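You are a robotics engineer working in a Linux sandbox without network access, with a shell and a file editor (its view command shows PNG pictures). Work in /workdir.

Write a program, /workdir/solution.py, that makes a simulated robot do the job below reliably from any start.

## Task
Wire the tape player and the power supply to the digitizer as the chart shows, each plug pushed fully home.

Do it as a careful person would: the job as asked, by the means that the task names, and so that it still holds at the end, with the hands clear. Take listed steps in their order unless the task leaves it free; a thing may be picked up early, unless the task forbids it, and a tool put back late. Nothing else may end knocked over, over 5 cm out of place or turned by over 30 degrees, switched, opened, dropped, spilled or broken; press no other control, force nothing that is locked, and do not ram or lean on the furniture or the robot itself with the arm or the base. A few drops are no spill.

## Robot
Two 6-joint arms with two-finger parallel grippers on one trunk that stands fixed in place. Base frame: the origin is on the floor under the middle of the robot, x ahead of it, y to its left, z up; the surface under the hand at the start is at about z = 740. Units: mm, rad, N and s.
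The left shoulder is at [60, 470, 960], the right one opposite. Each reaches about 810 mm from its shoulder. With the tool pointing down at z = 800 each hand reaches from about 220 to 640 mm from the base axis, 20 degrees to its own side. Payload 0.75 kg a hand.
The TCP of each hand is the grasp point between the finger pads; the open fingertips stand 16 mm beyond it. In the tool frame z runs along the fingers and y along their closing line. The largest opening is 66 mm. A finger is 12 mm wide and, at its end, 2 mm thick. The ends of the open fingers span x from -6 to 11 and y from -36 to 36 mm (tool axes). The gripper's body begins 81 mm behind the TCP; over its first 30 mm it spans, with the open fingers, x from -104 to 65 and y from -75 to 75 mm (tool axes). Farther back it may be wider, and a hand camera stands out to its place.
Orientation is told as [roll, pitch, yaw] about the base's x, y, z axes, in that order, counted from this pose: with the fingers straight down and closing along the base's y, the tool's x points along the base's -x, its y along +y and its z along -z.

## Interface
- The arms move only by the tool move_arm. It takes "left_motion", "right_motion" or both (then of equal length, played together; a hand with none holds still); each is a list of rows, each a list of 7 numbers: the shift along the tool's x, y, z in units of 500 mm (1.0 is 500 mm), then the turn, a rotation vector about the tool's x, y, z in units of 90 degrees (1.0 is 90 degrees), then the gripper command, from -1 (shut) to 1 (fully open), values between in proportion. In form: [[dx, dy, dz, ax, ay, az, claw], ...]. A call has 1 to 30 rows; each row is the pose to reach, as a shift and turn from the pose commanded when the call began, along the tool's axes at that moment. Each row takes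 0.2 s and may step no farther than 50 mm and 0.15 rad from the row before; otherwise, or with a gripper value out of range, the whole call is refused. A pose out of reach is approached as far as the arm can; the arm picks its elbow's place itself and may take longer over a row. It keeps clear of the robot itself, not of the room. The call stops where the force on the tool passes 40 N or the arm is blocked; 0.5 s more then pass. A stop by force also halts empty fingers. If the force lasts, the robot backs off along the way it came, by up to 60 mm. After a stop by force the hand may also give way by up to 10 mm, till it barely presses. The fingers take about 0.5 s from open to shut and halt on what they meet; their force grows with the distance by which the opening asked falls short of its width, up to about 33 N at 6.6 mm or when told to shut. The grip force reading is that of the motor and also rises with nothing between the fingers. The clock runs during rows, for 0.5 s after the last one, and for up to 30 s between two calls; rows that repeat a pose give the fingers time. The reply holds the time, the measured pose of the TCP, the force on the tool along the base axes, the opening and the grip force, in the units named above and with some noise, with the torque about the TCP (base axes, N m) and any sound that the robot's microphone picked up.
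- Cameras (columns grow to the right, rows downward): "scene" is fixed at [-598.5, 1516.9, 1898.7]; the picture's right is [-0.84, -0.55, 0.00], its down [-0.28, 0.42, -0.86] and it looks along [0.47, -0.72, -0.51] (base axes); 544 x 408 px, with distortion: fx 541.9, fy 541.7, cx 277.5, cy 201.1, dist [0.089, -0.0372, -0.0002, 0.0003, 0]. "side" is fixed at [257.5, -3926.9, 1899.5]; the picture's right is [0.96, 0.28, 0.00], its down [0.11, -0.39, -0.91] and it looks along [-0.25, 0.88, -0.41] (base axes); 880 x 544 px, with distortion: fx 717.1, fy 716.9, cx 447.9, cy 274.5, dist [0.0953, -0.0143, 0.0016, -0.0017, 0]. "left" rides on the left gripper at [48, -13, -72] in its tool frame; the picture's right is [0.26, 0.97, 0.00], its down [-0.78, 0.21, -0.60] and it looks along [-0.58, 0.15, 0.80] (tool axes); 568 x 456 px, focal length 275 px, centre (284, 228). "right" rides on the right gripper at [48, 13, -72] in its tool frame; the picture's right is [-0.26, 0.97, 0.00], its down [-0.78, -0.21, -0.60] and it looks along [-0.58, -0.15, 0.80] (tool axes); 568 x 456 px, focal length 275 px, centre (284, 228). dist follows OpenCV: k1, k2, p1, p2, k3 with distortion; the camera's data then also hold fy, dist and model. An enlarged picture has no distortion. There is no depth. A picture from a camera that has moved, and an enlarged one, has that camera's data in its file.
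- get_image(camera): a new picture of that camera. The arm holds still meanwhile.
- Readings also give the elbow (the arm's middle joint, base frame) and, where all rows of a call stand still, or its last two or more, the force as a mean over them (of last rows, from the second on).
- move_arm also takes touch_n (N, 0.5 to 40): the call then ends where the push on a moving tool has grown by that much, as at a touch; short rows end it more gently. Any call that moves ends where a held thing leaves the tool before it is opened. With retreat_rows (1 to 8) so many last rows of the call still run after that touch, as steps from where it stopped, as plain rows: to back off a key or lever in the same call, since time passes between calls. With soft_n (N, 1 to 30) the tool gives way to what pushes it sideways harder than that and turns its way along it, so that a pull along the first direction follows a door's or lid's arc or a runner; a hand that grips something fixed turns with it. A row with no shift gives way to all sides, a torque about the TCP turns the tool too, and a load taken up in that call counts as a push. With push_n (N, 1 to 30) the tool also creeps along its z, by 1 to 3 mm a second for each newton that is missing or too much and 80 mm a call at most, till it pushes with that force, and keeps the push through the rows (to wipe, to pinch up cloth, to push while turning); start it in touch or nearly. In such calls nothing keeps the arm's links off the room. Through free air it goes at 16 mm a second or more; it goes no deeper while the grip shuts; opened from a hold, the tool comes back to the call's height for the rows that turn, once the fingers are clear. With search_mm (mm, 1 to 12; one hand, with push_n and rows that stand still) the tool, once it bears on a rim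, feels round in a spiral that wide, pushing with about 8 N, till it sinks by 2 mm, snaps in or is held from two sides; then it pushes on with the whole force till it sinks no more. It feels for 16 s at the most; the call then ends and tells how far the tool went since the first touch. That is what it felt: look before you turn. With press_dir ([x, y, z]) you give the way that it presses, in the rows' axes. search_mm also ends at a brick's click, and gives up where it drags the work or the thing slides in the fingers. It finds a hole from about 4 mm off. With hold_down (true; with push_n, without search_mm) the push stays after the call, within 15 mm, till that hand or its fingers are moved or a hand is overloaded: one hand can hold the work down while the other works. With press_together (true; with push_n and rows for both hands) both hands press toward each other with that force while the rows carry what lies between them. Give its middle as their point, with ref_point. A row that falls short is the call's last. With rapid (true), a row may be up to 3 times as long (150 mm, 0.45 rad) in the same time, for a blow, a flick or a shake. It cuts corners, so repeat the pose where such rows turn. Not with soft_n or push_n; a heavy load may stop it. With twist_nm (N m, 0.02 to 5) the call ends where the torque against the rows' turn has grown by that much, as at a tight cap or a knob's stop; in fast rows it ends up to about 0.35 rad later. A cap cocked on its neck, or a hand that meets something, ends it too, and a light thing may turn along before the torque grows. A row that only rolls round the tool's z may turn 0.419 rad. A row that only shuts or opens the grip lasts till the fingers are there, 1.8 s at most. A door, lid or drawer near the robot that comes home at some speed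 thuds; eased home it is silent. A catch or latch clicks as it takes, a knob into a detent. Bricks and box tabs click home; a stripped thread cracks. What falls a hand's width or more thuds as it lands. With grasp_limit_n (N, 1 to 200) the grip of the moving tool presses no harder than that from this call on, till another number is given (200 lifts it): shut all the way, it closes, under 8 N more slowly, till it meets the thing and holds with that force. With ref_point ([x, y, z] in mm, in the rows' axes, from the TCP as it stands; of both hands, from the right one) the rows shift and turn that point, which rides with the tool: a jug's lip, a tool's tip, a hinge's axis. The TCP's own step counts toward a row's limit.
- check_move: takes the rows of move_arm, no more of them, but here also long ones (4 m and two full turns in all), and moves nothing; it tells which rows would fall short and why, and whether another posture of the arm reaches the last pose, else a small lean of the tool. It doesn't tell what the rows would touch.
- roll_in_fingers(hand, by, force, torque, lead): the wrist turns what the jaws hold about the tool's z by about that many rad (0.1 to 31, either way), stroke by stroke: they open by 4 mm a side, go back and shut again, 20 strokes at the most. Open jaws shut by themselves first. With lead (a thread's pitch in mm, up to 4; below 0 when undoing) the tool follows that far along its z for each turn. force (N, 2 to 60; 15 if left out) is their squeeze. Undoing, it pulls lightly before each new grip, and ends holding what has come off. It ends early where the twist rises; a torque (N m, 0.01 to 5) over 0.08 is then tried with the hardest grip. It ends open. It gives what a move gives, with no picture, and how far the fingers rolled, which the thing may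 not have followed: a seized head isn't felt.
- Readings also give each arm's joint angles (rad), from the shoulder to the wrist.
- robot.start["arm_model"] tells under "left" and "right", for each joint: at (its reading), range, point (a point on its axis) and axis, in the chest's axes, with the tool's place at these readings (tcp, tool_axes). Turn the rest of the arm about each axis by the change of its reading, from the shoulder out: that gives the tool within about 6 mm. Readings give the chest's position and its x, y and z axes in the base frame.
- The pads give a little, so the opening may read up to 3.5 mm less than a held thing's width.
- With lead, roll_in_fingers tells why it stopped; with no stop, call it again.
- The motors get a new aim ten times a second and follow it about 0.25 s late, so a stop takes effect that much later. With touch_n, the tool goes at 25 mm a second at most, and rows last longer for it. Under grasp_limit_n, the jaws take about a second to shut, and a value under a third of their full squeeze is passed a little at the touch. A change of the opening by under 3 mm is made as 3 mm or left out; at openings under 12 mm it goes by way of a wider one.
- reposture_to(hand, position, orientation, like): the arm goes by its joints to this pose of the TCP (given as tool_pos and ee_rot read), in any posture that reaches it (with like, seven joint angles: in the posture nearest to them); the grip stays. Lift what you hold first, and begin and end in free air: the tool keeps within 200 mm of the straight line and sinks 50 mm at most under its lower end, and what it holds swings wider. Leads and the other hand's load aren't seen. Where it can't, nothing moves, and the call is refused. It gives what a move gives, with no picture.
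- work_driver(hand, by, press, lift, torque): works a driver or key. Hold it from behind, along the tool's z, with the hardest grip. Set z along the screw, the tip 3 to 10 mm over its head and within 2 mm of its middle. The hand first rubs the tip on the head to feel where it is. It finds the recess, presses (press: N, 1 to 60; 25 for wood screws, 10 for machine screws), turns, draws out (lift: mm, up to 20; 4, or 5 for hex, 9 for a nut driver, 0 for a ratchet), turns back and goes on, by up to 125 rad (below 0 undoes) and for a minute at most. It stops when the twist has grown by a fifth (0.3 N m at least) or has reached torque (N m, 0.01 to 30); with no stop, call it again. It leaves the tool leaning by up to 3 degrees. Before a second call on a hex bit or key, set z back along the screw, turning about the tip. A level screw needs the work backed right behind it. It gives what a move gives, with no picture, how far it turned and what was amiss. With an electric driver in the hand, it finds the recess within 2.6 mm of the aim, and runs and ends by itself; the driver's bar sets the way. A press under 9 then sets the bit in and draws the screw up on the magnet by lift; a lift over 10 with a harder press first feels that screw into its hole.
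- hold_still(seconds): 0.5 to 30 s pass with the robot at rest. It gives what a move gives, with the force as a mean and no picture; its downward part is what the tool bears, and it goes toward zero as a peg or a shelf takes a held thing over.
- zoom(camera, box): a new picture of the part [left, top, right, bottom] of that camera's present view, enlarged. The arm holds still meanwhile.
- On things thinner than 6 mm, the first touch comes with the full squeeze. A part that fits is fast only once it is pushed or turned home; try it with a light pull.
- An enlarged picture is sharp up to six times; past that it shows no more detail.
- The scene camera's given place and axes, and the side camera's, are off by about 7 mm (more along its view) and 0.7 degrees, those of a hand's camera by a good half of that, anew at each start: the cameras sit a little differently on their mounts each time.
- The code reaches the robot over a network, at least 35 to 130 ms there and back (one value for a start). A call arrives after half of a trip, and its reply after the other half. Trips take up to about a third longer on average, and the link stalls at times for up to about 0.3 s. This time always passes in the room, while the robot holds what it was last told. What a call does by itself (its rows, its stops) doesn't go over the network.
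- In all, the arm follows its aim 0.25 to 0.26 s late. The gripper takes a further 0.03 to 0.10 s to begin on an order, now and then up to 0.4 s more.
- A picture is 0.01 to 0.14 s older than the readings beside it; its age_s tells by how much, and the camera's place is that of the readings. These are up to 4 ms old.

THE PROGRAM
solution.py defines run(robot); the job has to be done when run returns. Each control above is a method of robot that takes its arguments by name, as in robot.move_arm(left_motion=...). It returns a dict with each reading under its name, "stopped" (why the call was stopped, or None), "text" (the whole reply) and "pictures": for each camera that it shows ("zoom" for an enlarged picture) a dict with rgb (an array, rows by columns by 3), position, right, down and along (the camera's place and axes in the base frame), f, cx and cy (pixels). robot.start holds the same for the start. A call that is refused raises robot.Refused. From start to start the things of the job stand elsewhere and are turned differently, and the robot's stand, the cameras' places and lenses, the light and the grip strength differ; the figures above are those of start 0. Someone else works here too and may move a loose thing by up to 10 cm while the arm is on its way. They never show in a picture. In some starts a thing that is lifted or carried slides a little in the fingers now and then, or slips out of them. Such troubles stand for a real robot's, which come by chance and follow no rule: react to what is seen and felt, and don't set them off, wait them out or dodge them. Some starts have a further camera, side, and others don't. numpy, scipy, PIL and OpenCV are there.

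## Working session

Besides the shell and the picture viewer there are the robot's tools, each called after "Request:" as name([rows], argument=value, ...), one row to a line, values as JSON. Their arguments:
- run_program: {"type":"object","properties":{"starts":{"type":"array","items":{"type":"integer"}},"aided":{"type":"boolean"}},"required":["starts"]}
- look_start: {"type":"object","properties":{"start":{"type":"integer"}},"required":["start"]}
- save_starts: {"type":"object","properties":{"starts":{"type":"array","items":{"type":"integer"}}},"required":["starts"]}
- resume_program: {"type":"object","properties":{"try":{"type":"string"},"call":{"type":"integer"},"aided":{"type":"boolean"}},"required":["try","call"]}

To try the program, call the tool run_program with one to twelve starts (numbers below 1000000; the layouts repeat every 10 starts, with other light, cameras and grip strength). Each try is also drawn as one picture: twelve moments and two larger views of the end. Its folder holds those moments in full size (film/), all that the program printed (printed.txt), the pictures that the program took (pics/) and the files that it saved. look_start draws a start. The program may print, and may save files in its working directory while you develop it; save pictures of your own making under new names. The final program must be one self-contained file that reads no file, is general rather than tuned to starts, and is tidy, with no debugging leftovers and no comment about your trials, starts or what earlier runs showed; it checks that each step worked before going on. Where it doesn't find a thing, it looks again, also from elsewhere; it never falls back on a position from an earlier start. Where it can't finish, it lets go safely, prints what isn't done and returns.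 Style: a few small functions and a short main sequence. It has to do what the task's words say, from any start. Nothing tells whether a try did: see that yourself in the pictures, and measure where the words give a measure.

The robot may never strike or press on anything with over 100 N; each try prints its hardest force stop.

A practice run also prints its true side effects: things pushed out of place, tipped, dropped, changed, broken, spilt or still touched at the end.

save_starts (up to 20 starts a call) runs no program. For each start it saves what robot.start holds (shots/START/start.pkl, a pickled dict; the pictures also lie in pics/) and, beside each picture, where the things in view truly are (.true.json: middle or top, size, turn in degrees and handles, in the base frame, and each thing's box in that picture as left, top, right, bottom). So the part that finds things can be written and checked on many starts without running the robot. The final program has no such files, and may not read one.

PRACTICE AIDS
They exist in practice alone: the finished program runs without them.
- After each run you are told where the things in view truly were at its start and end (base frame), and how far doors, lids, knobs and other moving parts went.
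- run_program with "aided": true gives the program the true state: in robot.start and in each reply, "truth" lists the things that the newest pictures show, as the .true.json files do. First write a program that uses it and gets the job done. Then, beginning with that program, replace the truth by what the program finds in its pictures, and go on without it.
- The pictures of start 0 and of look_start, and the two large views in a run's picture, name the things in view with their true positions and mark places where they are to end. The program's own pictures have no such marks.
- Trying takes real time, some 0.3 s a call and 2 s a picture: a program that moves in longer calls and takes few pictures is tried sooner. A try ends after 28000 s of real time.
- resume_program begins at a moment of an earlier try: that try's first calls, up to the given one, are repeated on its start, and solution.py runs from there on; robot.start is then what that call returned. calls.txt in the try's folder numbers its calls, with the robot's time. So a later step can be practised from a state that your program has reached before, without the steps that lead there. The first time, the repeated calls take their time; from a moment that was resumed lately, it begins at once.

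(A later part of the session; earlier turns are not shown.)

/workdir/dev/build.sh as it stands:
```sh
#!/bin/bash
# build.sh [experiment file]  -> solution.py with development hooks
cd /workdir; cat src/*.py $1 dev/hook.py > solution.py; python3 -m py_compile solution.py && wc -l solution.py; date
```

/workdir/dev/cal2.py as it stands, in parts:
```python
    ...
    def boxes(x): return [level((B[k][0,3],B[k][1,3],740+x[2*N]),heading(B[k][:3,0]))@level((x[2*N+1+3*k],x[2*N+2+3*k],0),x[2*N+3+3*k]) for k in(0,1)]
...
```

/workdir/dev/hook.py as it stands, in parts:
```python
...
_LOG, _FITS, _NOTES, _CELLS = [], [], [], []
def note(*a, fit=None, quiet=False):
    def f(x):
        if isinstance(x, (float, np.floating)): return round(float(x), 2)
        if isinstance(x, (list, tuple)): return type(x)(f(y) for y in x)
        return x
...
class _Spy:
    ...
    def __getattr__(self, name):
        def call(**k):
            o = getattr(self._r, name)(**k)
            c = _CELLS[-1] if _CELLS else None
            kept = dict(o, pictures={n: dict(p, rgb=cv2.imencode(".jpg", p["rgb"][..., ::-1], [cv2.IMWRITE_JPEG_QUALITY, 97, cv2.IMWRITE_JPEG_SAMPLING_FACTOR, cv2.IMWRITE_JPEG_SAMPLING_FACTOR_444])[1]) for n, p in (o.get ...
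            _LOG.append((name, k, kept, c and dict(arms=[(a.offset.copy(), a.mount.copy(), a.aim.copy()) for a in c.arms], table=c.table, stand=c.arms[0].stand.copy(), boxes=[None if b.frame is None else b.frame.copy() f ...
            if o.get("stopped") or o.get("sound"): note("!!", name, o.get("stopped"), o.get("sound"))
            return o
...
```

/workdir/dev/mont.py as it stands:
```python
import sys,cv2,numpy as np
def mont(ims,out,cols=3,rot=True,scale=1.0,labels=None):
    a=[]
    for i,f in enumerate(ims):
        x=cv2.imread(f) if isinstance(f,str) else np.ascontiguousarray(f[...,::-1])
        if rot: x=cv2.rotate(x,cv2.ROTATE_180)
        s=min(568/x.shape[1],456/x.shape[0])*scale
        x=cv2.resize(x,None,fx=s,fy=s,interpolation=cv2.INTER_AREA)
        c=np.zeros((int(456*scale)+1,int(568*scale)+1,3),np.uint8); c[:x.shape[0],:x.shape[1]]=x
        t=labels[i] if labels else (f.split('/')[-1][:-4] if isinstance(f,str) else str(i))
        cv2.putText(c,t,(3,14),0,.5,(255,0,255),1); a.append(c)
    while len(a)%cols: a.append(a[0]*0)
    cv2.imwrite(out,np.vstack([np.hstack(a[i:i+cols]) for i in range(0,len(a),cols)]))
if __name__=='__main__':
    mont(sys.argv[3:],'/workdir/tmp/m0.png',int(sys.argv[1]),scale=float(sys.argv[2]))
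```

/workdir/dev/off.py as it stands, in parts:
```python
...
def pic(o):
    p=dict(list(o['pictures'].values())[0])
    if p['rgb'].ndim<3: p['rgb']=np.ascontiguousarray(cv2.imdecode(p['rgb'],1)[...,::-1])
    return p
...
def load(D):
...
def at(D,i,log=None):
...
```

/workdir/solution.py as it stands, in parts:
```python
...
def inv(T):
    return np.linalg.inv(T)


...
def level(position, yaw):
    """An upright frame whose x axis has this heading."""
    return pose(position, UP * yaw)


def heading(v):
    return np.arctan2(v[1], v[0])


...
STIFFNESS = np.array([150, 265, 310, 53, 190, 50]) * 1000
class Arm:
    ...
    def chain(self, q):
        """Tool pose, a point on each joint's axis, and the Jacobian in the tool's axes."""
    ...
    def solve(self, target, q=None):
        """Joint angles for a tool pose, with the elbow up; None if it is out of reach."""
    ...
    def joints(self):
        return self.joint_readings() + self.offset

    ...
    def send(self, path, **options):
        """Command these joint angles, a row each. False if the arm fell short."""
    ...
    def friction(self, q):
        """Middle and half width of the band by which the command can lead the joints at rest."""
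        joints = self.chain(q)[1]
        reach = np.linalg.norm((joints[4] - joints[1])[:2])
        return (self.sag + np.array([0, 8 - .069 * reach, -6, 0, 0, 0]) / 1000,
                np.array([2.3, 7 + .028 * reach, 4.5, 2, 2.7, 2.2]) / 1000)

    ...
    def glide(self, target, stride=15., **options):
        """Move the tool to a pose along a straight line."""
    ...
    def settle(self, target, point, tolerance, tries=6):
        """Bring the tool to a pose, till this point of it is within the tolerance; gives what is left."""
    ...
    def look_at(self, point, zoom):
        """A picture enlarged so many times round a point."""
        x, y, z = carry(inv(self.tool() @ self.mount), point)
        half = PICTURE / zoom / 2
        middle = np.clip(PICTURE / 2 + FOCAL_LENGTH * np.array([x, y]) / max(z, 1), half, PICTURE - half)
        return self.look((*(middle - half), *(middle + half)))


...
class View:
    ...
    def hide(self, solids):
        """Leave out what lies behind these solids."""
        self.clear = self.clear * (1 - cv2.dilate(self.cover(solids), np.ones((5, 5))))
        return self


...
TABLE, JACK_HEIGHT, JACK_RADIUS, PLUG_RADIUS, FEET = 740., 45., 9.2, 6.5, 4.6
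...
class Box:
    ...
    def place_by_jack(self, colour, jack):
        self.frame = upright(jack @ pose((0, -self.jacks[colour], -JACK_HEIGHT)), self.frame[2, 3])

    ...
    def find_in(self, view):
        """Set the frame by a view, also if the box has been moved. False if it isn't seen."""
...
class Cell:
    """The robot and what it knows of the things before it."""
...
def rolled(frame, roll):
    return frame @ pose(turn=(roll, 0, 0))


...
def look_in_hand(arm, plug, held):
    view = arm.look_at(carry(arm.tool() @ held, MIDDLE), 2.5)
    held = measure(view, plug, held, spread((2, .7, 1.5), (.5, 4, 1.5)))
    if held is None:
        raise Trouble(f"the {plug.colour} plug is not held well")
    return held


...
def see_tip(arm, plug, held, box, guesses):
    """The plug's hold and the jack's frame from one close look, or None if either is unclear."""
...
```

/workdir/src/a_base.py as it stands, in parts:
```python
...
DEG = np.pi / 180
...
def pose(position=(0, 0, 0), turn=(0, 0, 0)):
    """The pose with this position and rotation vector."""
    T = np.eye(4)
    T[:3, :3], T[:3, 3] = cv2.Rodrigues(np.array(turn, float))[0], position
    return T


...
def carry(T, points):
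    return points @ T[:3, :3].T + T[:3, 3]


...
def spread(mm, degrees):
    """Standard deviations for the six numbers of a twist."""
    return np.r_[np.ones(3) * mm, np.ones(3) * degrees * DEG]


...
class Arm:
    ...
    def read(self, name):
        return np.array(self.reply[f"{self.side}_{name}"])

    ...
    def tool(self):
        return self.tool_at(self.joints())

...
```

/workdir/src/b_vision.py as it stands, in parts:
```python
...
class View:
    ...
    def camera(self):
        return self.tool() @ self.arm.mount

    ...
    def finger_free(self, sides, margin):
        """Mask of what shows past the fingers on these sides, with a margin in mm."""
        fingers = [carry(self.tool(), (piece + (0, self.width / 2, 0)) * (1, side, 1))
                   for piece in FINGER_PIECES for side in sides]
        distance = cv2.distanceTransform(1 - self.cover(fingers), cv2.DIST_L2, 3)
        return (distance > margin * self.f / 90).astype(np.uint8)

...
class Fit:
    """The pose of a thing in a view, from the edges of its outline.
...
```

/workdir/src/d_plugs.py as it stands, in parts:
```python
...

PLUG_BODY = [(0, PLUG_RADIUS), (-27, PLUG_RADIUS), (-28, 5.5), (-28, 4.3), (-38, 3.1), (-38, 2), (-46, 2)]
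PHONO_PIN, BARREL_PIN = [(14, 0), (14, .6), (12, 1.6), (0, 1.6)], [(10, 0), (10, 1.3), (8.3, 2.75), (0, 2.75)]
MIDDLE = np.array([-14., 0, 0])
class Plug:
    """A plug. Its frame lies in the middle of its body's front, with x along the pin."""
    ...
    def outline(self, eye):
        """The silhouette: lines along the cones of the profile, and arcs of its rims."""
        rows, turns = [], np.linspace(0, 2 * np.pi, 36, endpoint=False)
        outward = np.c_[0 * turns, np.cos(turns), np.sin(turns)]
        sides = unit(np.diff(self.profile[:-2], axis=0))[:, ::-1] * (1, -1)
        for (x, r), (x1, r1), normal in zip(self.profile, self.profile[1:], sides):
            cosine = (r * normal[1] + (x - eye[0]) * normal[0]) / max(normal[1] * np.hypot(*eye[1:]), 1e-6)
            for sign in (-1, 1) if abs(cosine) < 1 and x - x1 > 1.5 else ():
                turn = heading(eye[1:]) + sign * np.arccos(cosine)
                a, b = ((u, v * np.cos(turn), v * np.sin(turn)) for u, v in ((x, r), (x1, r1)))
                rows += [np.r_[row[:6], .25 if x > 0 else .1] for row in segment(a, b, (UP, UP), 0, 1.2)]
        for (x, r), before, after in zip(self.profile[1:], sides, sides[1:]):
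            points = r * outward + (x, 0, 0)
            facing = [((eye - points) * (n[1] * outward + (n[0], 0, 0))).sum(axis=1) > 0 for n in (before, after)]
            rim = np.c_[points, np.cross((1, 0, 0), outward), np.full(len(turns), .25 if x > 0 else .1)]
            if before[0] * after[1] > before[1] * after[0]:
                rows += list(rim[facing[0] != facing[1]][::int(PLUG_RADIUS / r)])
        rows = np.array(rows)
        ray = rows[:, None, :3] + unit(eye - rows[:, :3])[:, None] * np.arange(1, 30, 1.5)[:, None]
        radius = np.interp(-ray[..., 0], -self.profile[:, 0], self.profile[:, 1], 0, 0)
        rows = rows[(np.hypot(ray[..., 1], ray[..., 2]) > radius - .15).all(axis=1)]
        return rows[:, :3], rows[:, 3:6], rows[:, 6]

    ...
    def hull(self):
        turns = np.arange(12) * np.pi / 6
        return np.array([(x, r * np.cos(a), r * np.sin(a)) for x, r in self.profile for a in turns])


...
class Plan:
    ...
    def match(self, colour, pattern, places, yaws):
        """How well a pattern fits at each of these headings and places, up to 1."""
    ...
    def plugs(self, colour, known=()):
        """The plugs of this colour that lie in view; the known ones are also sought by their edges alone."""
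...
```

```bash
cd /workdir && cat dev/fits.py; python3 dev/fits.py runs/014_start7 "141,152,156,109" 2 1.4
```

```text
# fits.py run_dir first last [cols scale] : pictures of the log with the logged fits drawn
exec(open('/workdir/dev/off.py').read())
D='/workdir/runs/'+sys.argv[1]; log=pickle.load(open(D+'/log.pkl','rb')); F=pickle.load(open(D+'/fits.pkl','rb'))
want=eval('['+sys.argv[2]+']'); want=[j for w in want for j in (w if isinstance(w,range) else [w])]
ims=[];lab=[]
for i in want:
    if i>=len(log) or log[i][0] not in('zoom','get_image'): continue
    p=pic(log[i][2]); im=cv2.resize((255*(p['rgb']/255.)**.75).astype(np.uint8),None,fx=2,fy=2)
    for j,rel,pts,good in F:
        if j!=i: continue
        c=carry(rel,pts); px=np.array([p['cx'],p['cy']])+p['f']*c[:,:2]/c[:,2:]
        for u,g in zip(px,good): cv2.circle(im,tuple(np.round(u*8-2).astype(int)),10,(0,255,0) if g else (255,0,255),-1,cv2.LINE_AA,2)
    ims.append(im); lab.append(str(i))
mont(ims,'/workdir/tmp/m0.png',int(sys.argv[3]) if len(sys.argv)>3 else 4,scale=float(sys.argv[4]) if len(sys.argv)>4 else .8,labels=lab)Traceback (most recent call last):
  File "/workdir/dev/fits.py", line 3, in <module>
    D='/workdir/runs/'+sys.argv[1]; log=pickle.load(open(D+'/log.pkl','rb')); F=pickle.load(open(D+'/fits.pkl','rb'))
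                                                    ~~~~^^^^^^^^^^^^^^^^^^^
FileNotFoundError: [Errno 2] No such file or directory: '/workdir/runs/runs/014_start7/log.pkl'
```

View /workdir/tmp/m0.png

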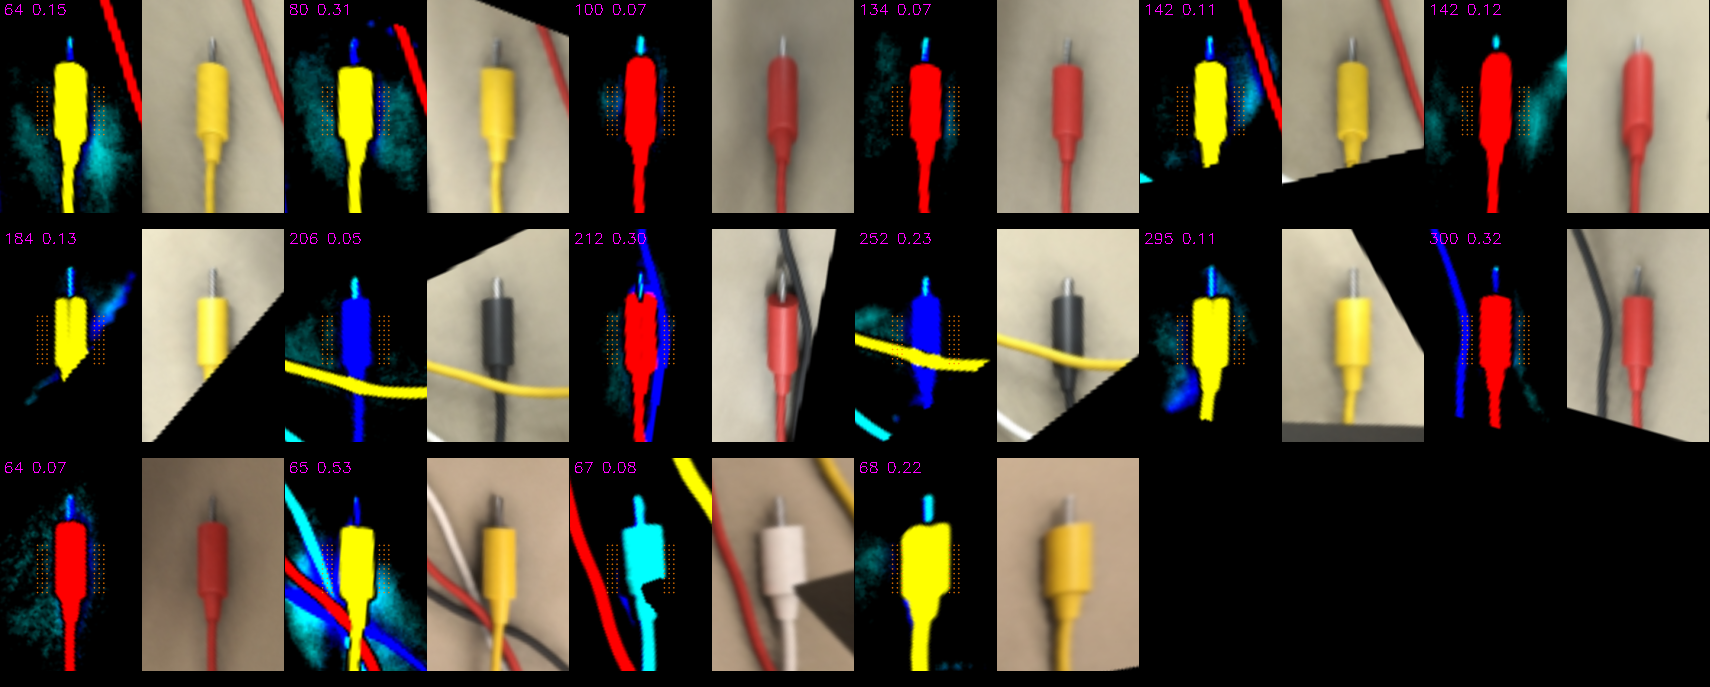

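```bash
cd /workdir && python3 dev/fits.py 014_start7 "141,152,156,109" 2 .7
```

```text
(no output)
```

View /workdir/tmp/m0.png

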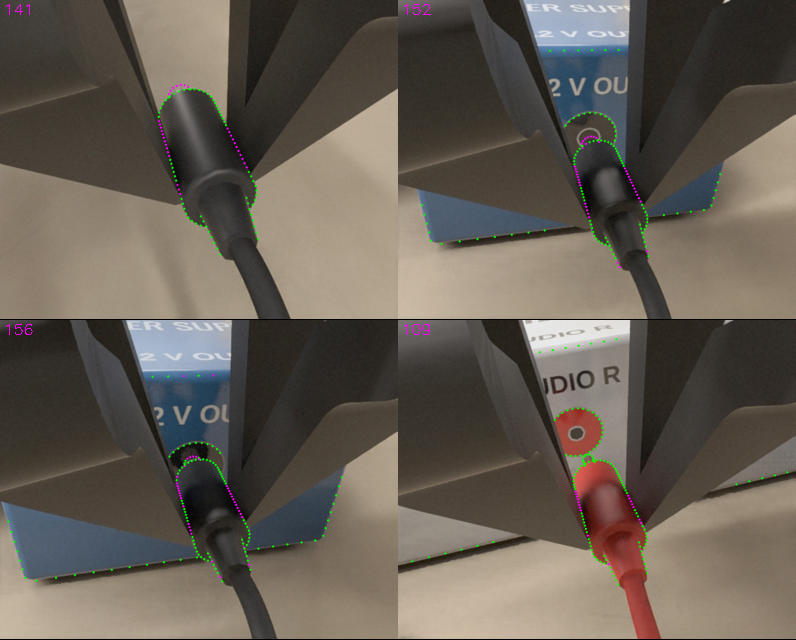

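```bash
cd /workdir && cat > tmp/t5.py <<'E'
exec(open('/workdir/dev/off.py').read())
ims=[]
for D,i in (('7',141),('1',81),('0',199),('7',103)):
    D='runs/014_start'+D; log=pickle.load(open(D+'/log.pkl','rb')); F=pickle.load(open(D+'/fits.pkl','rb'))
    i=min((f[0] for f in F),key=lambda j:abs(j-i)); f=[f for f in F if f[0]==i][0]; p=pic(log[i][2])
    c=carry(f[1],f[2]); px=np.array([p['cx'],p['cy']])+p['f']*c[:,:2]/c[:,2:]; m=((px.min(0)+px.max(0))/2).astype(int); o=np.maximum(m-(100,135),0)
    im=cv2.resize((255*(p['rgb'][o[1]:o[1]+270,o[0]:o[0]+200]/255.)**.6).astype(np.uint8),None,fx=3.5,fy=3.5,interpolation=cv2.INTER_CUBIC)
    for u,g in zip(px-o,f[3]): cv2.circle(im,tuple(np.round(u*14-2).astype(int)),6,(0,255,0) if g else (255,0,255),-1,cv2.LINE_AA,2)
    ims.append(im[:945,:700]); print(i,im.shape)
ims=[np.pad(im,((0,945-im.shape[0]),(0,700-im.shape[1]),(0,0))) for im in ims]
cv2.imwrite('tmp/m0.png',cv2.resize(np.hstack(ims)[...,::-1],None,fx=.65,fy=.65,interpolation=cv2.INTER_AREA))
E
python3 tmp/t5.py
```

```text
141 (945, 700, 3)
81 (945, 700, 3)
198 (945, 700, 3)
103 (945, 700, 3)
```

View /workdir/tmp/m0.png

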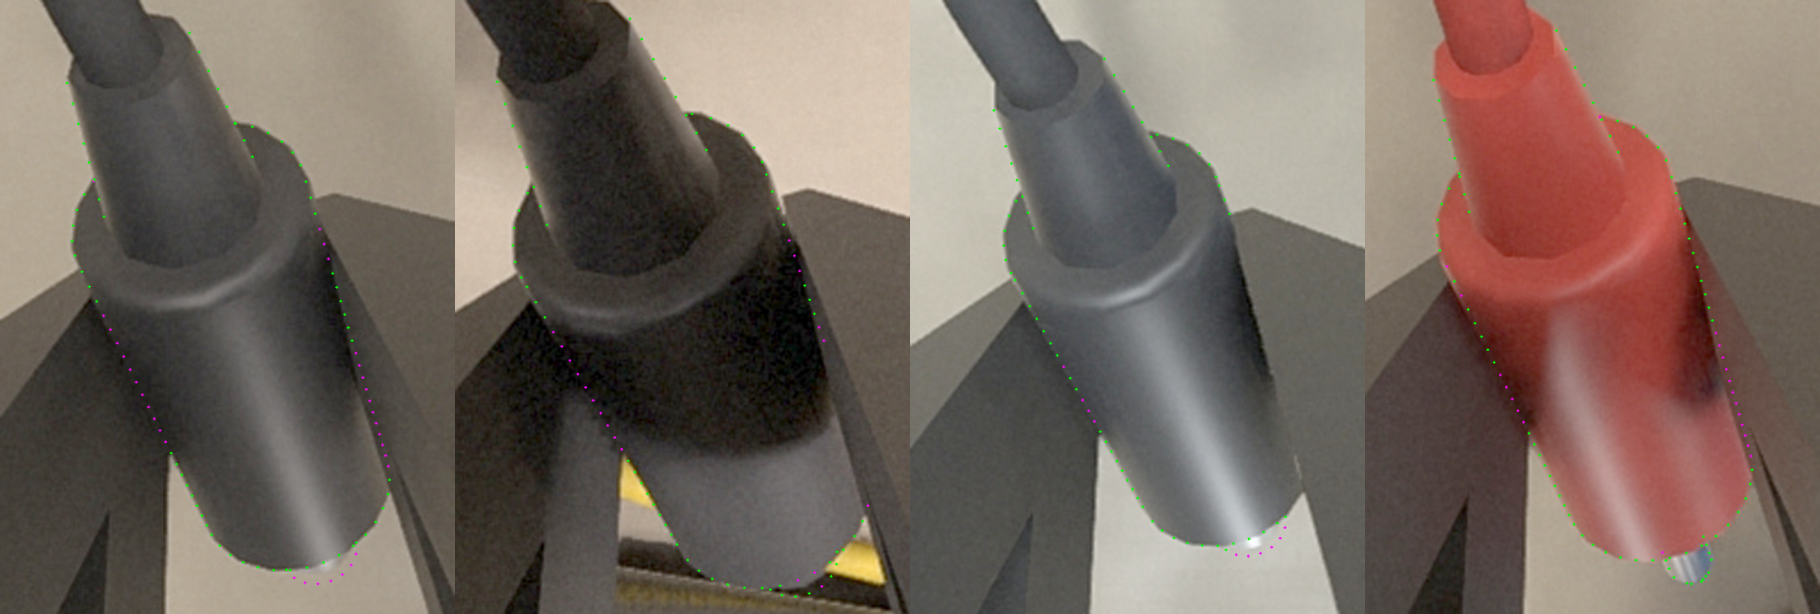

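```bash
cd /workdir && cat > tmp/t6.py <<'E'
exec(open('/workdir/dev/off.py').read())
data=[]
for s in '01379':
    D='runs/014_start'+s; log=pickle.load(open(D+'/log.pkl','rb')); F=pickle.load(open(D+'/fits.pkl','rb')); n=0
    for l in open(D+'/notes.txt').read().split('\n'):
        m=re.match(r'\[(\d+)\] (\S+)(.*)',l)
        if not m: continue
        i=int(m[1])
        if m[2]=='JOB': colour=m[3].split()[0]; n=0
        if m[2] in('held','tip'):
            n+=1
            if n>5 or (data and data[-1]['i']==i): continue
            f=[f for f in F if f[0]==i][0]; cell,v=at(D,i,log); P=v.camera()@f[1]
            tr=[t for t in (log[i][2].get('truth') or log[i-1][2].get('truth') or []) if t['name']==colour+' plug' and np.linalg.norm(t['centre']-P[:3,3])<40]
            if tr: data.append(dict(s=s,i=i,colour=colour,kind=m[2],pic={**log[i][2]['pictures']['zoom']},cam=v.camera(),tool=v.tool(),rel=f[1],tilt=90-tr[0]['tilt'],clear=np.packbits(v.finger_free([np.sign(v.arm.mount[1,3])],.2))))
pickle.dump(data,open('tmp/held.pkl','wb')); print(len(data))
for c in('black','red','white','yellow'):
  for k in('held','tip'):
    for s in '01379':
        e=[np.arcsin(-(d['cam']@d['rel'])[2,0])/DEG-d['tilt'] for d in data if d['colour']==c and d['kind']==k and d['s']==s]
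        print(c,k,s,len(e),np.round(np.mean(e),1),np.round(np.std(e),1),end=' | ')
    print()
E
python3 tmp/t6.py 2>/dev/null
```

```text
235
black held 0 4 -0.8 1.1 | black held 1 4 -2.0 0.4 | black held 3 4 -0.9 1.0 | black held 7 9 -2.4 0.9 | black held 9 8 4.0 12.8 | 
black tip 0 6 -1.4 0.9 | black tip 1 6 -2.3 0.8 | black tip 3 6 -2.4 0.4 | black tip 7 9 -3.1 0.6 | black tip 9 9 -2.3 1.0 | 
red held 0 4 -0.9 0.1 | red held 1 4 -1.2 0.3 | red held 3 10 -0.3 0.4 | red held 7 4 -1.3 0.4 | red held 9 4 -1.2 0.5 | 
red tip 0 6 -1.1 0.2 | red tip 1 6 -0.7 0.3 | red tip 3 5 0.1 0.1 | red tip 7 6 -1.4 0.6 | red tip 9 6 -0.8 0.2 | 
white held 0 4 -0.9 0.3 | white held 1 4 -0.7 0.4 | white held 3 12 -0.2 0.3 | white held 7 4 -0.9 0.4 | white held 9 4 -1.0 0.3 | 
white tip 0 6 -1.0 0.7 | white tip 1 6 -0.8 0.6 | white tip 3 3 -0.3 0.2 | white tip 7 6 -1.1 0.4 | white tip 9 6 -0.8 0.5 | 
yellow held 0 5 -0.8 0.4 | yellow held 1 2 -1.4 0.1 | yellow held 3 9 -0.1 0.3 | yellow held 7 11 -0.8 0.4 | yellow held 9 5 -1.3 0.4 | 
yellow tip 0 5 -0.7 0.3 | yellow tip 1 3 -1.2 0.3 | yellow tip 3 6 -0.3 0.5 | yellow tip 7 9 -1.1 0.5 | yellow tip 9 5 -1.4 0.4 | 
```

```bash
cd /workdir && cat > tmp/t7.py <<'E'
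exec(open('/workdir/dev/off.py').read())
data=[d for d in pickle.load(open('tmp/held.pkl','rb')) if abs(np.arcsin(-(d['cam']@d['rel'])[2,0])/DEG-d['tilt'])<6]
class V(View):
    def __init__(s,d):
        p=pic({'pictures':{'z':d['pic']}}); s.rgb,s.f=p['rgb'],p['f']; s.centre=np.array([p['cx'],p['cy']])-.5; s.size=np.array(s.rgb.shape[1::-1]); s.cam=d['cam']
        s.lab=cv2.GaussianBlur(cv2.cvtColor(s.rgb.astype(np.float32)/255,cv2.COLOR_RGB2Lab),(0,0),.8); s.clear=np.unpackbits(d['clear'])[:s.size.prod()].reshape(s.size[::-1])
    def camera(s): return s.cam
sets={'black':[d for d in data if d['colour']=='black'],'phono':[d for d in data if d['colour']!='black'][::3]}
for k in sets:
    for d in sets[k]: d['v']=V(d)
def test(name,which,body,pin):
    out=''
    for k in which:
        E={'held':[],'tip':[]};Q=[];R={}
        for d in sets[k]:
            pl=Plug(d['colour'],None); pl.profile=np.array(pin[k]+body,float)
            f=Fit(d['v'],pl.outline,d['cam']@d['rel'],spread((2,.7,1.5),(.5,5,1.5)),8)
            E[d['kind']].append(np.arcsin(-f.pose()[2,0])/DEG-d['tilt']); Q.append(f.quality)
        out+=f" {k}: held {np.mean(E['held']):.2f}±{np.std(E['held']):.2f} tip {np.mean(E['tip']):.2f}±{np.std(E['tip']):.2f} q {np.mean(Q):.3f}"
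    print(name,out,flush=True)
P={'black':BARREL_PIN,'phono':PHONO_PIN}; both=('black','phono')
def body(R=6.5,L=27,L2=28,r0=4.3,r1=3.1,fc=0): return ([(0,R-fc),(-fc,R)] if fc else [(0,R)])+[(-L,R),(-L2,R-(L2-L)),(-L2,r0),(-38,r1),(-38,2),(-46,2)]
if __name__=='__main__':
    test('base',both,body(),P)
    test('R6.42',both,body(R=6.42),P)
    test('L27.5',both,body(L=27.5,L2=28.3),P)
    test('r0 4.1',both,body(r0=4.1),P)
    test('r0 4.5',both,body(r0=4.5),P)
    test('r1 3.0',both,body(r1=3.0),P)
    test('nopin',both,body(),{'black':[(0,0)],'phono':[(0,0)]})
    test('pin9',('black',),body(),{'black':[(9,0),(9,1.3),(7.5,2.75),(0,2.75)]})
E
time python3 tmp/t7.py
```

```text
base  black: held -1.52±1.87 tip -1.83±1.38 q 0.704 phono: held -0.70±0.48 tip -0.72±0.88 q 0.836
R6.42  black: held -1.42±2.04 tip -1.80±1.16 q 0.682 phono: held -0.39±0.44 tip -0.40±0.91 q 0.816
L27.5  black: held -0.68±1.10 tip -0.87±1.35 q 0.733 phono: held -0.29±0.58 tip -0.30±0.79 q 0.852
r0 4.1  black: held -1.42±1.29 tip -1.75±1.47 q 0.712 phono: held -0.66±0.48 tip -0.82±0.85 q 0.867
r0 4.5  black: held -1.51±2.10 tip -1.97±1.39 q 0.660 phono: held -0.69±0.49 tip -0.72±0.92 q 0.794
r1 3.0  black: held -1.43±1.46 tip -1.69±1.34 q 0.719 phono: held -0.65±0.50 tip -0.78±0.81 q 0.866
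nopin  black: held -2.03±1.62 tip -1.96±1.29 q 0.721 phono: held -0.58±0.63 tip -0.59±0.74 q 0.827
pin9  black: held -1.42±1.30 tip -1.91±1.14 q 0.722
real	0m26.001s
user	0m25.957s
sys	0m0.392s
```

```bash
cd /workdir && cat > tmp/t8.py <<'E'
__name__='x'
exec(open('tmp/t7.py').read())
def prof(p,k):
    R,L,L2,r0,r1,B,fc,bl,br,bc,pl,pr,pc=p
    body=[(0,R-fc),(-fc,R),(-L,R),(-L2,R-(L2-L)),(-L2,r0),(-B,r1),(-B,2),(-46,2)]
    return np.array(({'black':[(bl,0),(bl,br-bc),(bl-bc,br),(0,br)],'phono':[(pl,0),(pl,.6),(pl-pc,pr),(0,pr)]}[k])+body,float)
def score(p,which=both):
    res={}
    for k in which:
        E=[];Q=[]
        for d in sets[k][::1 if k=='black' else 2]:
            pl=Plug(d['colour'],None); pl.profile=prof(p,k)
            f=Fit(d['v'],pl.outline,d['cam']@d['rel'],spread((2,.7,1.5),(.5,5,1.5)),8)
            E.append(np.arcsin(-f.pose()[2,0])/DEG-d['tilt']); Q.append(f.quality)
        res[k]=(np.mean(Q)-.02*np.mean(np.minimum(np.abs(E),3)),np.mean(Q),np.median(E),np.median(np.abs(E-np.median(E))))
    return res
p=np.array([6.47,27.4,28.2,4.15,3.,38,.05,10,2.75,1.4,14,1.6,2]); steps=np.array([.04,.3,.3,.08,.08,.5,.25,.6,.2,.5,.4,.1,.5])
best=score(p); tot=lambda r:sum(v[0] for v in r.values()); print(best)
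for it in range(2):
    for j in range(len(p)):
        for s in (1,-1):
            ok=False
            while True:
                q=p.copy(); q[j]+=s*steps[j]
                if q[6]<=0 or q[2]-q[1]<.05 or q[9]<.05: break
                r=dict(best,**score(q,both if j<7 else ('black',) if j<10 else ('phono',)))
                if tot(r)>tot(best)+.002: p,best,ok=q,r,True
                else: break
            if ok: break
    print(p,{k:np.round(v,3) for k,v in best.items()},flush=True); steps=steps*.6
E
time python3 tmp/t8.py
```

```text
{'black': (np.float64(0.7093668463535214), np.float64(0.7326593656974056), np.float64(-0.7117708790821249), np.float64(0.9052924467335769)), 'phono': (np.float64(0.8610477804128946), np.float64(0.8718229218152732), np.float64(-0.11714670874912395), np.float64(0.5668438576114075))}Traceback (most recent call last):
  File "/workdir/tmp/t8.py", line 26, in <module>
    r=dict(best,**score(q,both if j<7 else ('black',) if j<10 else ('phono',)))
                  ~~~~~^^^^^^^^^^^^^^^^^^^^^^^^^^^^^^^^^^^^^^^^^^^^^^^^^^^^^^^
  File "/workdir/tmp/t8.py", line 13, in score
    f=Fit(d['v'],pl.outline,d['cam']@d['rel'],spread((2,.7,1.5),(.5,5,1.5)),8)
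  File "<string>", line 382, in __init__
  File "<string>", line 659, in outline
ValueError: slice step cannot be zero

real	0m4.082s
user	0m3.955s
sys	0m0.478s
```

```bash
cd /workdir && sed -i 's|\[::int(PLUG_RADIUS / r)\]|[::1 if r > 3.3 else 3]|' src/d_plugs.py && time python3 tmp/t8.py
```

```text
{'black': (np.float64(0.7198691714165186), np.float64(0.7411297547023421), np.float64(-0.744151594843562), np.float64(0.726191322738291)), 'phono': (np.float64(0.8625190078442985), np.float64(0.873399391527191), np.float64(-0.2929344773414759), np.float64(0.4730361783688984))}
[ 6.47 27.4  28.2   4.15  2.92 38.5   0.05  9.4   2.55  1.4  14.    1.6   2.  ] {'black': array([ 0.74,  0.76, -0.58,  0.67]), 'phono': array([ 0.87,  0.88, -0.28,  0.5 ])}
[ 6.47 27.4  28.2   4.15  2.92 38.2   0.05  9.4   2.55  1.4  14.48  1.6   2.  ] {'black': array([ 0.75,  0.77, -0.57,  0.71]), 'phono': array([0.87, 0.88, 0.18, 0.4 ])}
real	1m49.420s
user	1m49.334s
sys	0m0.428s
```

```bash
cd /workdir && python3 - <<'E'
import re
s=open('src/d_plugs.py').read()
s=s.replace("""PLUG_BODY = [(0, PLUG_RADIUS), (-27, PLUG_RADIUS), (-28, 5.5), (-28, 4.3), (-38, 3.1), (-38, 2), (-46, 2)]""","""PLUG_BODY = [(0, 6.47), (-27.5, 6.47), (-28.2, 5.7), (-28.2, 4.15), (-38.2, 2.92), (-38.2, 2), (-46, 2)]""")
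s=s.replace("""[(14, 0), (14, .6), (12, 1.6), (0, 1.6)], [(10, 0), (10, 1.3), (8.3, 2.75), (0, 2.75)]""","""[(14.2, 0), (14.2, .6), (12.2, 1.6), (0, 1.6)], [(9.5, 0), (9.5, 1.2), (8, 2.55), (0, 2.55)]""")
open('src/d_plugs.py','w').write(s)
E
cat > dev/resume.py <<'E'
"resume.py RUN i exp.py : solution.py that restores the state at call i (a picture) and runs experiment(cell, arm, held)"
import sys,pickle,base64,glob,zlib,os
D,i,exp=f'/workdir/runs/{sys.argv[1]}',int(sys.argv[2]),sys.argv[3]
log=pickle.load(open(D+'/log.pkl','rb')); fits=[f for f in pickle.load(open(D+'/fits.pkl','rb')) if f[0]==i]
start={k:v for k,v in log[0][2].items() if k not in('truth','text')}
start['pictures']={n:{k:v for k,v in p.items() if k!='rgb'} for n,p in start['pictures'].items()}
last={k:v for k,v in [e[2] for e in log[:i+1] if 'left_tool_pos' in e[2]][-1].items() if k not in('truth','pictures')}
rows={s:[e[1][s+'_motion'][-1][6] for e in log[:i+1] if s+'_motion' in e[1]] for s in('left','right')}
st=dict(log[i][3],start=start,last=last,side=log[i][1].get('camera'),rel=fits[0][1] if fits else None,open=[(r[-1]+1)*33 if r else 66 for r in rows.values()])
blob=base64.b64encode(zlib.compress(pickle.dumps(st))).decode()
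open('/workdir/tmp/exp_build.py','w').write(open(exp).read()+f'''

def run(robot):
    import pickle, base64, zlib
    st = pickle.loads(zlib.decompress(base64.b64decode("{blob}")))
    robot.start = st["start"]; _LOG[0] = ("start", {{}}, st["start"])
    cell = Cell(robot)
    for k, (a, (o, m, aim), w) in enumerate(zip(cell.arms, st["arms"], st["open"])):
        a.offset, a.mount, a.stand, a.aim, a.reply, a.opening = o, m, st["stand"], aim, st["last"], round(w)
        if "sag" in st: a.sag = st["sag"][k]
    for b, f, fl in zip(cell.boxes, st["boxes"], st["filled"]): b.frame, b.filled = f, set(fl)
    cell.table = st["table"]
    for c, f, cr in st["plugs"]: cell.plugs.append(Plug(c, f)); cell.plugs[-1].crowded, cell.plugs[-1].covered = cr
    arm = cell.arms[st["side"] == "right"]
    experiment(cell, arm, None if st["rel"] is None else arm.mount @ st["rel"])
''')
os.system('/workdir/dev/build.sh /workdir/tmp/exp_build.py')
E
sed -i 's/table=c.table, stand/sag=[a.sag.copy() for a in c.arms], table=c.table, stand/' dev/hook.py
cat > tmp/e1.py <<'E'

def shove(arm, target, way_along, force, rows=3):
    q = arm.solve(target, arm.joints())
    T, _, J = arm.chain(q)
    rates = np.linalg.solve(J, np.r_[way_along @ T[:3, :3], 0, 0, 0])
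    middle, band = arm.friction(q)
    goal = q + middle + np.clip(rates / .0005, -1, 1) * band + (force @ T[:3, :3]) @ J[:3] / STIFFNESS
    return arm.send(list(np.linspace(arm.aim + arm.offset, goal, rows + 1)[1:]) + [goal] * 2)


def true_tilt(arm, plug):
    tr = [t for t in arm.reply.get("truth", []) if t["name"] == plug.colour + " plug"]
    return 90 - min(tr, key=lambda t: np.linalg.norm(t["centre"] - arm.tool()[:3, 3]))["tilt"] if tr else None


def trial(arm, plug, held, box, roll):
    jack, tip, grip = box.jack(plug.colour), np.array([plug.pin, 0, 0]), np.array([-17., 0, 0])
    def tool_for(depth):
        return rolled(jack @ pose((depth - plug.pin, 0, 0)), roll) @ inv(held)
    for _ in range(5):
        held, jack = see_tip(arm, plug, held, box, [jack])
        box.place_by_jack(plug.colour, jack)
        depth, *offset = carry(inv(jack) @ arm.tool() @ held, tip)
        if -5.5 < depth < -1.3 and np.linalg.norm(offset) < 1.1: break
        arm.settle(tool_for(-3.3), carry(held, tip), .7, 5)
    force, side, line = 1., np.zeros(3), ""
    for k in range(16):
        before = depth
        at_detent = depth > plug.pin - 6
        goal = depth + .7 if at_detent else min(max(depth + 3, 3), plug.pin - 4.5)
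        shove(arm, tool_for(goal), jack[:3, 0], jack[:3, :3] @ (side + (force, 0, 0)))
        x, y, z = carry(inv(jack) @ arm.tool() @ held, grip)
        depth = x + 17 + plug.pin
        line += f" F{force:.0f}:{depth:.1f}({y:.1f},{z:.1f}|{true_tilt(arm, plug)}|{arm.read('force') @ jack[:3, 0]:.0f})"
        side = side - .8 * np.array([0, y, z])
        if depth > plug.pin - 1: break
        if depth > plug.pin - 6: force = max(force + 2, 7)
        elif depth < before + 1: force += 1.5
    carried = [level(carry(arm.tool() @ held, tip * (1 - x / plug.pin)), heading(jack[:3, 0])) for x in (plug.pin - 3.5, plug.pin)]
    held, new = see_tip(arm, plug, held, box, [jack] + carried)
    note("TRIAL", line, "END", carry(inv(new) @ arm.tool() @ held, tip), "slid", (inv(jack) @ new)[0, 3])
    jack = new; box.place_by_jack(plug.colour, jack); line = ""
    depth = carry(inv(jack) @ arm.tool() @ held, tip)[0]
    for force in (4, 8, 11, 14, 17, 20):
        shove(arm, tool_for(depth - .7), -jack[:3, 0], -force * jack[:3, 0])
        depth = carry(inv(jack) @ arm.tool() @ held, tip)[0]; line += f" F{force}:{depth:.1f}"
        if depth < plug.pin - 6: break
    note("OUT", line)
    arm.glide(tool_for(depth - 3), stride=4); arm.glide(tool_for(-14), stride=4)
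    return look_in_hand(arm, plug, held)


def experiment(cell, arm, held):
    box, plug, roll = cell.boxes[BOX], Plug(COLOUR, None), ROLL * DEG
    held = look_in_hand(arm, plug, held)
    for k in range(6):
        held = trial(arm, plug, held, box, roll)
        box.find_in(arm.look_at(box.jack(plug.colour)[:3, 3], 1.2).hide([carry(arm.tool() @ held, plug.hull())]))
E
(cat tmp/e1.py; echo 'BOX, COLOUR, ROLL = 1, "black", -10') > tmp/e.py; python3 dev/resume.py 014_start1 87 tmp/e.py
```

```text
1644 solution.py
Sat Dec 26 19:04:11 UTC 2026
```

Request:
resume_program(try="014_start1", call=87, aided=true)

```text
start 1: the program ran to its end; ended at 285 s after 117 calls; force stops 0; side effects: vt black lead a is still touched; picture: runs/015_start1/film.png
truly, at the start (base frame, mm): yellow lead middle [436.0, 22.0, 743.0]; yellow plug middle [456.0, 222.0, 746.0], turned 14.0 degrees; yellow plug middle [362.0, -175.0, 746.0], turned 163.0 degrees; white lead middle [403.0, 86.0, 743.0]; white plug middle [366.0, 324.0, 746.0], turned -174.0 degrees; white plug middle [436.0, -151.0, 746.0], turned -3.0 degrees; red lead middle [322.0, -81.0, 743.0]; red plug middle [381.0, 197.0, 747.0], turned -152.0 degrees; red plug middle [264.0, -359.0, 746.0], turned -8.0 degrees; black lead middle [352.0, -91.0, 743.0]; black plug middle [434.0, 68.0, 747.0], turned -57.0 degrees; black plug middle [331.0, -278.0, 746.0], turned 174.0 degrees; power supply middle [514.0, -343.0, 777.0], turned -118.0 degrees; digitizer middle [563.0, -119.0, 777.0], turned -94.0 degrees; tape player middle [614.0, 219.0, 785.0], turned -91.0 degrees
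truly, at the end (base frame, mm): yellow lead middle [436.0, 22.0, 743.0]; yellow plug middle [458.0, 223.0, 747.0], turned -171.0 degrees; yellow plug middle [362.0, -175.0, 747.0], turned 138.0 degrees; white lead middle [403.0, 86.0, 744.0]; white plug middle [365.0, 324.0, 747.0], turned -175.0 degrees; white plug middle [436.0, -151.0, 747.0], turned -3.0 degrees; red lead middle [322.0, -81.0, 743.0]; red plug middle [381.0, 197.0, 747.0], turned -178.0 degrees; red plug middle [264.0, -359.0, 747.0], turned -7.0 degrees; black lead middle [336.0, -208.0, 758.0]; black plug middle [485.0, -219.0, 785.0], turned -87.0 degrees; black plug middle [316.0, -314.0, 747.0], turned -137.0 degrees; power supply middle [514.0, -343.0, 777.0], turned -118.0 degrees; digitizer middle [583.0, -127.0, 777.0], turned -83.0 degrees; wiring chart middle [793.0, -204.0, 882.0], turned -89.0 degrees
```

```bash
cd /workdir; grep "TRIAL\|OUT\|!!\|Err" runs/015_start1/notes.txt
```

```text
[14] TRIAL F1:2.6(-0.1,0.3|3|-9) F1:3.1(0.1,0.2|3|-10) F2:3.9(-0.2,0.3|3|-12) F7:5.1(-0.2,0.4|3|-10) F9:5.8(-0.2,0.4|3|-16) F11:6.2(-0.1,0.3|3|-15) F13:7.0(-0.2,0.2|3|-19) F15:11.8(-2.9,-0.1|2|-16) END [ 6.8 -0.1 -0.2] slid 4.9
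[16] OUT F4:5.6 F8:-2.4
[34] TRIAL F1:1.0(0.4,-0.0|0|-9) F1:1.6(0.4,-0.1|0|-10) F2:2.7(0.6,-0.2|0|-13) F2:2.7(0.7,-0.1|0|-11) F4:3.3(0.5,-0.0|0|-10) F6:3.7(0.1,-0.2|0|-11) F8:4.1(0.1,-0.2|0|-13) F10:5.8(-0.7,0.0|0|-12) F12:10.6(-3.9,-0.2|0|-11) END [ 5.4 -0.1 -0.1] slid 5.84
[35] OUT F4:2.3
[55] TRIAL F1:1.3(-0.5,0.5|1|-8) F1:2.1(-0.4,0.4|1|-9) F2:3.1(-0.6,0.5|1|-12) F4:3.3(-0.6,0.4|1|-13) F6:3.6(-0.6,0.4|1|-12) F8:3.7(-0.6,0.4|1|-12) F10:4.6(-0.3,0.4|1|-11) F12:5.8(-0.7,0.3|1|-13) F14:8.4(-1.7,0.3|1|-14) F16:12.4(-2.8,0.2|1|-16) END [ 5.9 -0. -0.2] slid 7.09
[56] OUT F4:3.1
[75] TRIAL F1:1.5(-0.2,-0.1|1|-9) F1:2.5(-0.2,-0.1|1|-11) F1:2.9(-0.2,-0.1|1|-10) F2:2.8(0.0,-0.1|1|-12) F4:3.2(0.0,-0.0|1|-12) F6:3.6(0.0,-0.1|1|-12) F8:4.3(0.0,-0.1|1|-11) F10:5.8(-1.0,-0.1|1|-11) F12:10.1(-3.5,0.1|1|-13) END [ 4.9 -0.1 -0.1] slid 5.44
[76] OUT F4:2.8
[92] TRIAL F1:1.3(-0.4,-0.2|1|-10) F1:1.9(-0.2,0.0|1|-10) F2:2.8(-0.2,-0.1|1|-12) F4:3.2(-0.2,-0.1|1|-13) F6:4.3(0.1,-0.1|1|-9) F8:4.7(-0.2,-0.2|1|-11) F10:6.2(-1.1,-0.1|1|-8) F12:9.0(-2.5,0.2|1|-13) END [ 5.2 -0.1 -0.1] slid 3.89
[93] OUT F4:2.7
[111] TRIAL F1:1.2(0.1,-0.2|0|-10) F1:2.2(-0.1,-0.3|0|-12) F1:3.0(0.1,-0.3|0|-13) F2:3.2(0.2,-0.2|0|-11) F4:3.6(0.0,-0.1|0|-11) F7:4.6(-0.2,-0.2|0|-9) F9:4.9(-0.2,-0.3|0|-16) F11:7.6(-2.2,-0.1|0|-14) F13:11.9(-4.3,0.1|0|-14) END [ 5. -0.1 -0. ] slid 7.09
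[113] OUT F4:3.8 F8:-1.7
```

```bash
cd /workdir && python3 - <<'E'
s=open('tmp/e1.py').read()
s=s.replace('''def shove(arm, target, way_along, force, rows=3):''','''def lead(arm, target, way_along, force):''')
s=s.replace('''    return arm.send(list(''','''    return goal


def shove(arm, target, way_along, force, rows=3):
    goal = lead(arm, target, way_along, force)
    return arm.send(list(''')
a=s.index('    force, side, line = 1.'); b=s.index('    depth = carry(inv(jack) @ arm.tool() @ held, tip)[0]\n    for force in (4')
s=s[:a]+'''    line = ""
    def status():
        x, y, z = carry(inv(jack) @ arm.tool() @ held, grip)
        return x + 17 + plug.pin, f" {x + 17 + plug.pin:.1f}({y:.1f},{z:.1f}|{true_tilt(arm, plug)})"
    for goal, force in ((3, 1), (plug.pin - 5, 3)):
        shove(arm, tool_for(goal), jack[:3, 0], jack[:3, 0] * force)
        depth, text = status(); line += text
    for force in amps:
        a, b = (lead(arm, tool_for(d), jack[:3, 0], jack[:3, :3] @ f) for d, f in ((depth, (3, 0, -down / 2)), (depth + 1, (force, 0, -down))))
        c = lead(arm, tool_for(depth + 4), jack[:3, 0], jack[:3, :3] @ (0, 0, 0))
        arm.send([a, a, b, c, c, c], rapid=True)
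        depth, text = status(); line += f" A{force}:" + text
        carried = [level(carry(arm.tool() @ held, tip * (1 - x / plug.pin)), heading(jack[:3, 0])) for x in (plug.pin - 5, plug.pin)]
        held, new = see_tip(arm, plug, held, box, [jack] + carried)
        depth = carry(inv(new) @ arm.tool() @ held, tip)[0]
        line += f" => {depth:.1f} slid {(inv(jack) @ new)[0, 3]:.1f};"
        jack = new; box.place_by_jack(plug.colour, jack)
        if depth > plug.pin - 1.5: break
    note("TRIAL down", down, line); line = ""
'''+s[b:]
s=s.replace('def trial(arm, plug, held, box, roll):','def trial(arm, plug, held, box, roll, amps, down):')
s=s.replace('''    for k in range(6):
        held = trial(arm, plug, held, box, roll)''','''    for amps, down in PLAN:
        held = trial(arm, plug, held, box, roll, amps, down)''')
open('tmp/e2.py','w').write(s)
E
(cat tmp/e2.py; echo 'BOX, COLOUR, ROLL, PLAN = 1, "black", -10, [((16,22,28,34),0),((16,22,28,34),4),((22,28,34),0)]') > tmp/e.py; python3 dev/resume.py 014_start1 87 tmp/e.py
```

```text
1651 solution.py
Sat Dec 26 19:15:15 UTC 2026
```

Request:
resume_program(try="014_start1", call=87, aided=true)

```text
start 1: the program crashed; ended at 151 s after 14 calls; force stops 0; side effects: vt black lead a is still touched; picture: runs/016_start1/film.png
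truly, at the start (base frame, mm): yellow lead middle [436.0, 22.0, 743.0]; yellow plug middle [456.0, 222.0, 746.0], turned 14.0 degrees; yellow plug middle [362.0, -175.0, 746.0], turned 163.0 degrees; white lead middle [403.0, 86.0, 743.0]; white plug middle [366.0, 324.0, 746.0], turned -174.0 degrees; white plug middle [436.0, -151.0, 746.0], turned -3.0 degrees; red lead middle [322.0, -81.0, 743.0]; red plug middle [381.0, 197.0, 747.0], turned -152.0 degrees; red plug middle [264.0, -359.0, 746.0], turned -8.0 degrees; black lead middle [352.0, -91.0, 743.0]; black plug middle [434.0, 68.0, 747.0], turned -57.0 degrees; black plug middle [331.0, -278.0, 746.0], turned 174.0 degrees; power supply middle [514.0, -343.0, 777.0], turned -118.0 degrees; digitizer middle [563.0, -119.0, 777.0], turned -94.0 degrees; tape player middle [614.0, 219.0, 785.0], turned -91.0 degrees
truly, at the end (base frame, mm): yellow lead middle [436.0, 22.0, 743.0]; yellow plug middle [458.0, 223.0, 747.0], turned -171.0 degrees; yellow plug middle [362.0, -175.0, 747.0], turned 146.0 degrees; white lead middle [403.0, 86.0, 744.0]; white plug middle [365.0, 324.0, 747.0], turned -175.0 degrees; white plug middle [436.0, -151.0, 747.0], turned -3.0 degrees; red lead middle [322.0, -81.0, 743.0]; red plug middle [382.0, 197.0, 746.0], turned 169.0 degrees; red plug middle [264.0, -359.0, 747.0], turned -9.0 degrees; black lead middle [334.0, -200.0, 754.0]; black plug middle [486.0, -206.0, 782.0], turned -65.0 degrees; digitizer middle [573.0, -124.0, 777.0], turned -89.0 degrees; power supply middle [514.0, -343.0, 777.0], turned -118.0 degrees; wiring chart middle [793.0, -204.0, 882.0], turned -89.0 degrees; tape player middle [614.0, 219.0, 785.0], turned -91.0 degrees
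Traceback (most recent call last):
  File "solution.py", line 1646, in run
    _run(_Spy(robot))
    ~~~~^^^^^^^^^^^^^
  File "solution.py", line 1603, in run
    experiment(cell, arm, None if st["rel"] is None else arm.mount @ st["rel"])
    ~~~~~~~~~~^^^^^^^^^^^^^^^^^^^^^^^^^^^^^^^^^^^^^^^^^^^^^^^^^^^^^^^^^^^^^^^^^
  File "solution.py", line 1586, in experiment
    held = trial(arm, plug, held, box, roll, amps, down)
  File "solution.py", line 1566, in trial
    held, new = see_tip(arm, plug, held, box, [jack] + carried)
    ^^^^^^^^^
TypeError: cannot unpack non-iterable NoneType object
```

```bash
cd /workdir; grep "TRIAL\|OUT\|!!\|Err" runs/016_start1/notes.txt
```

```text
TypeError: cannot unpack non-iterable NoneType object
```

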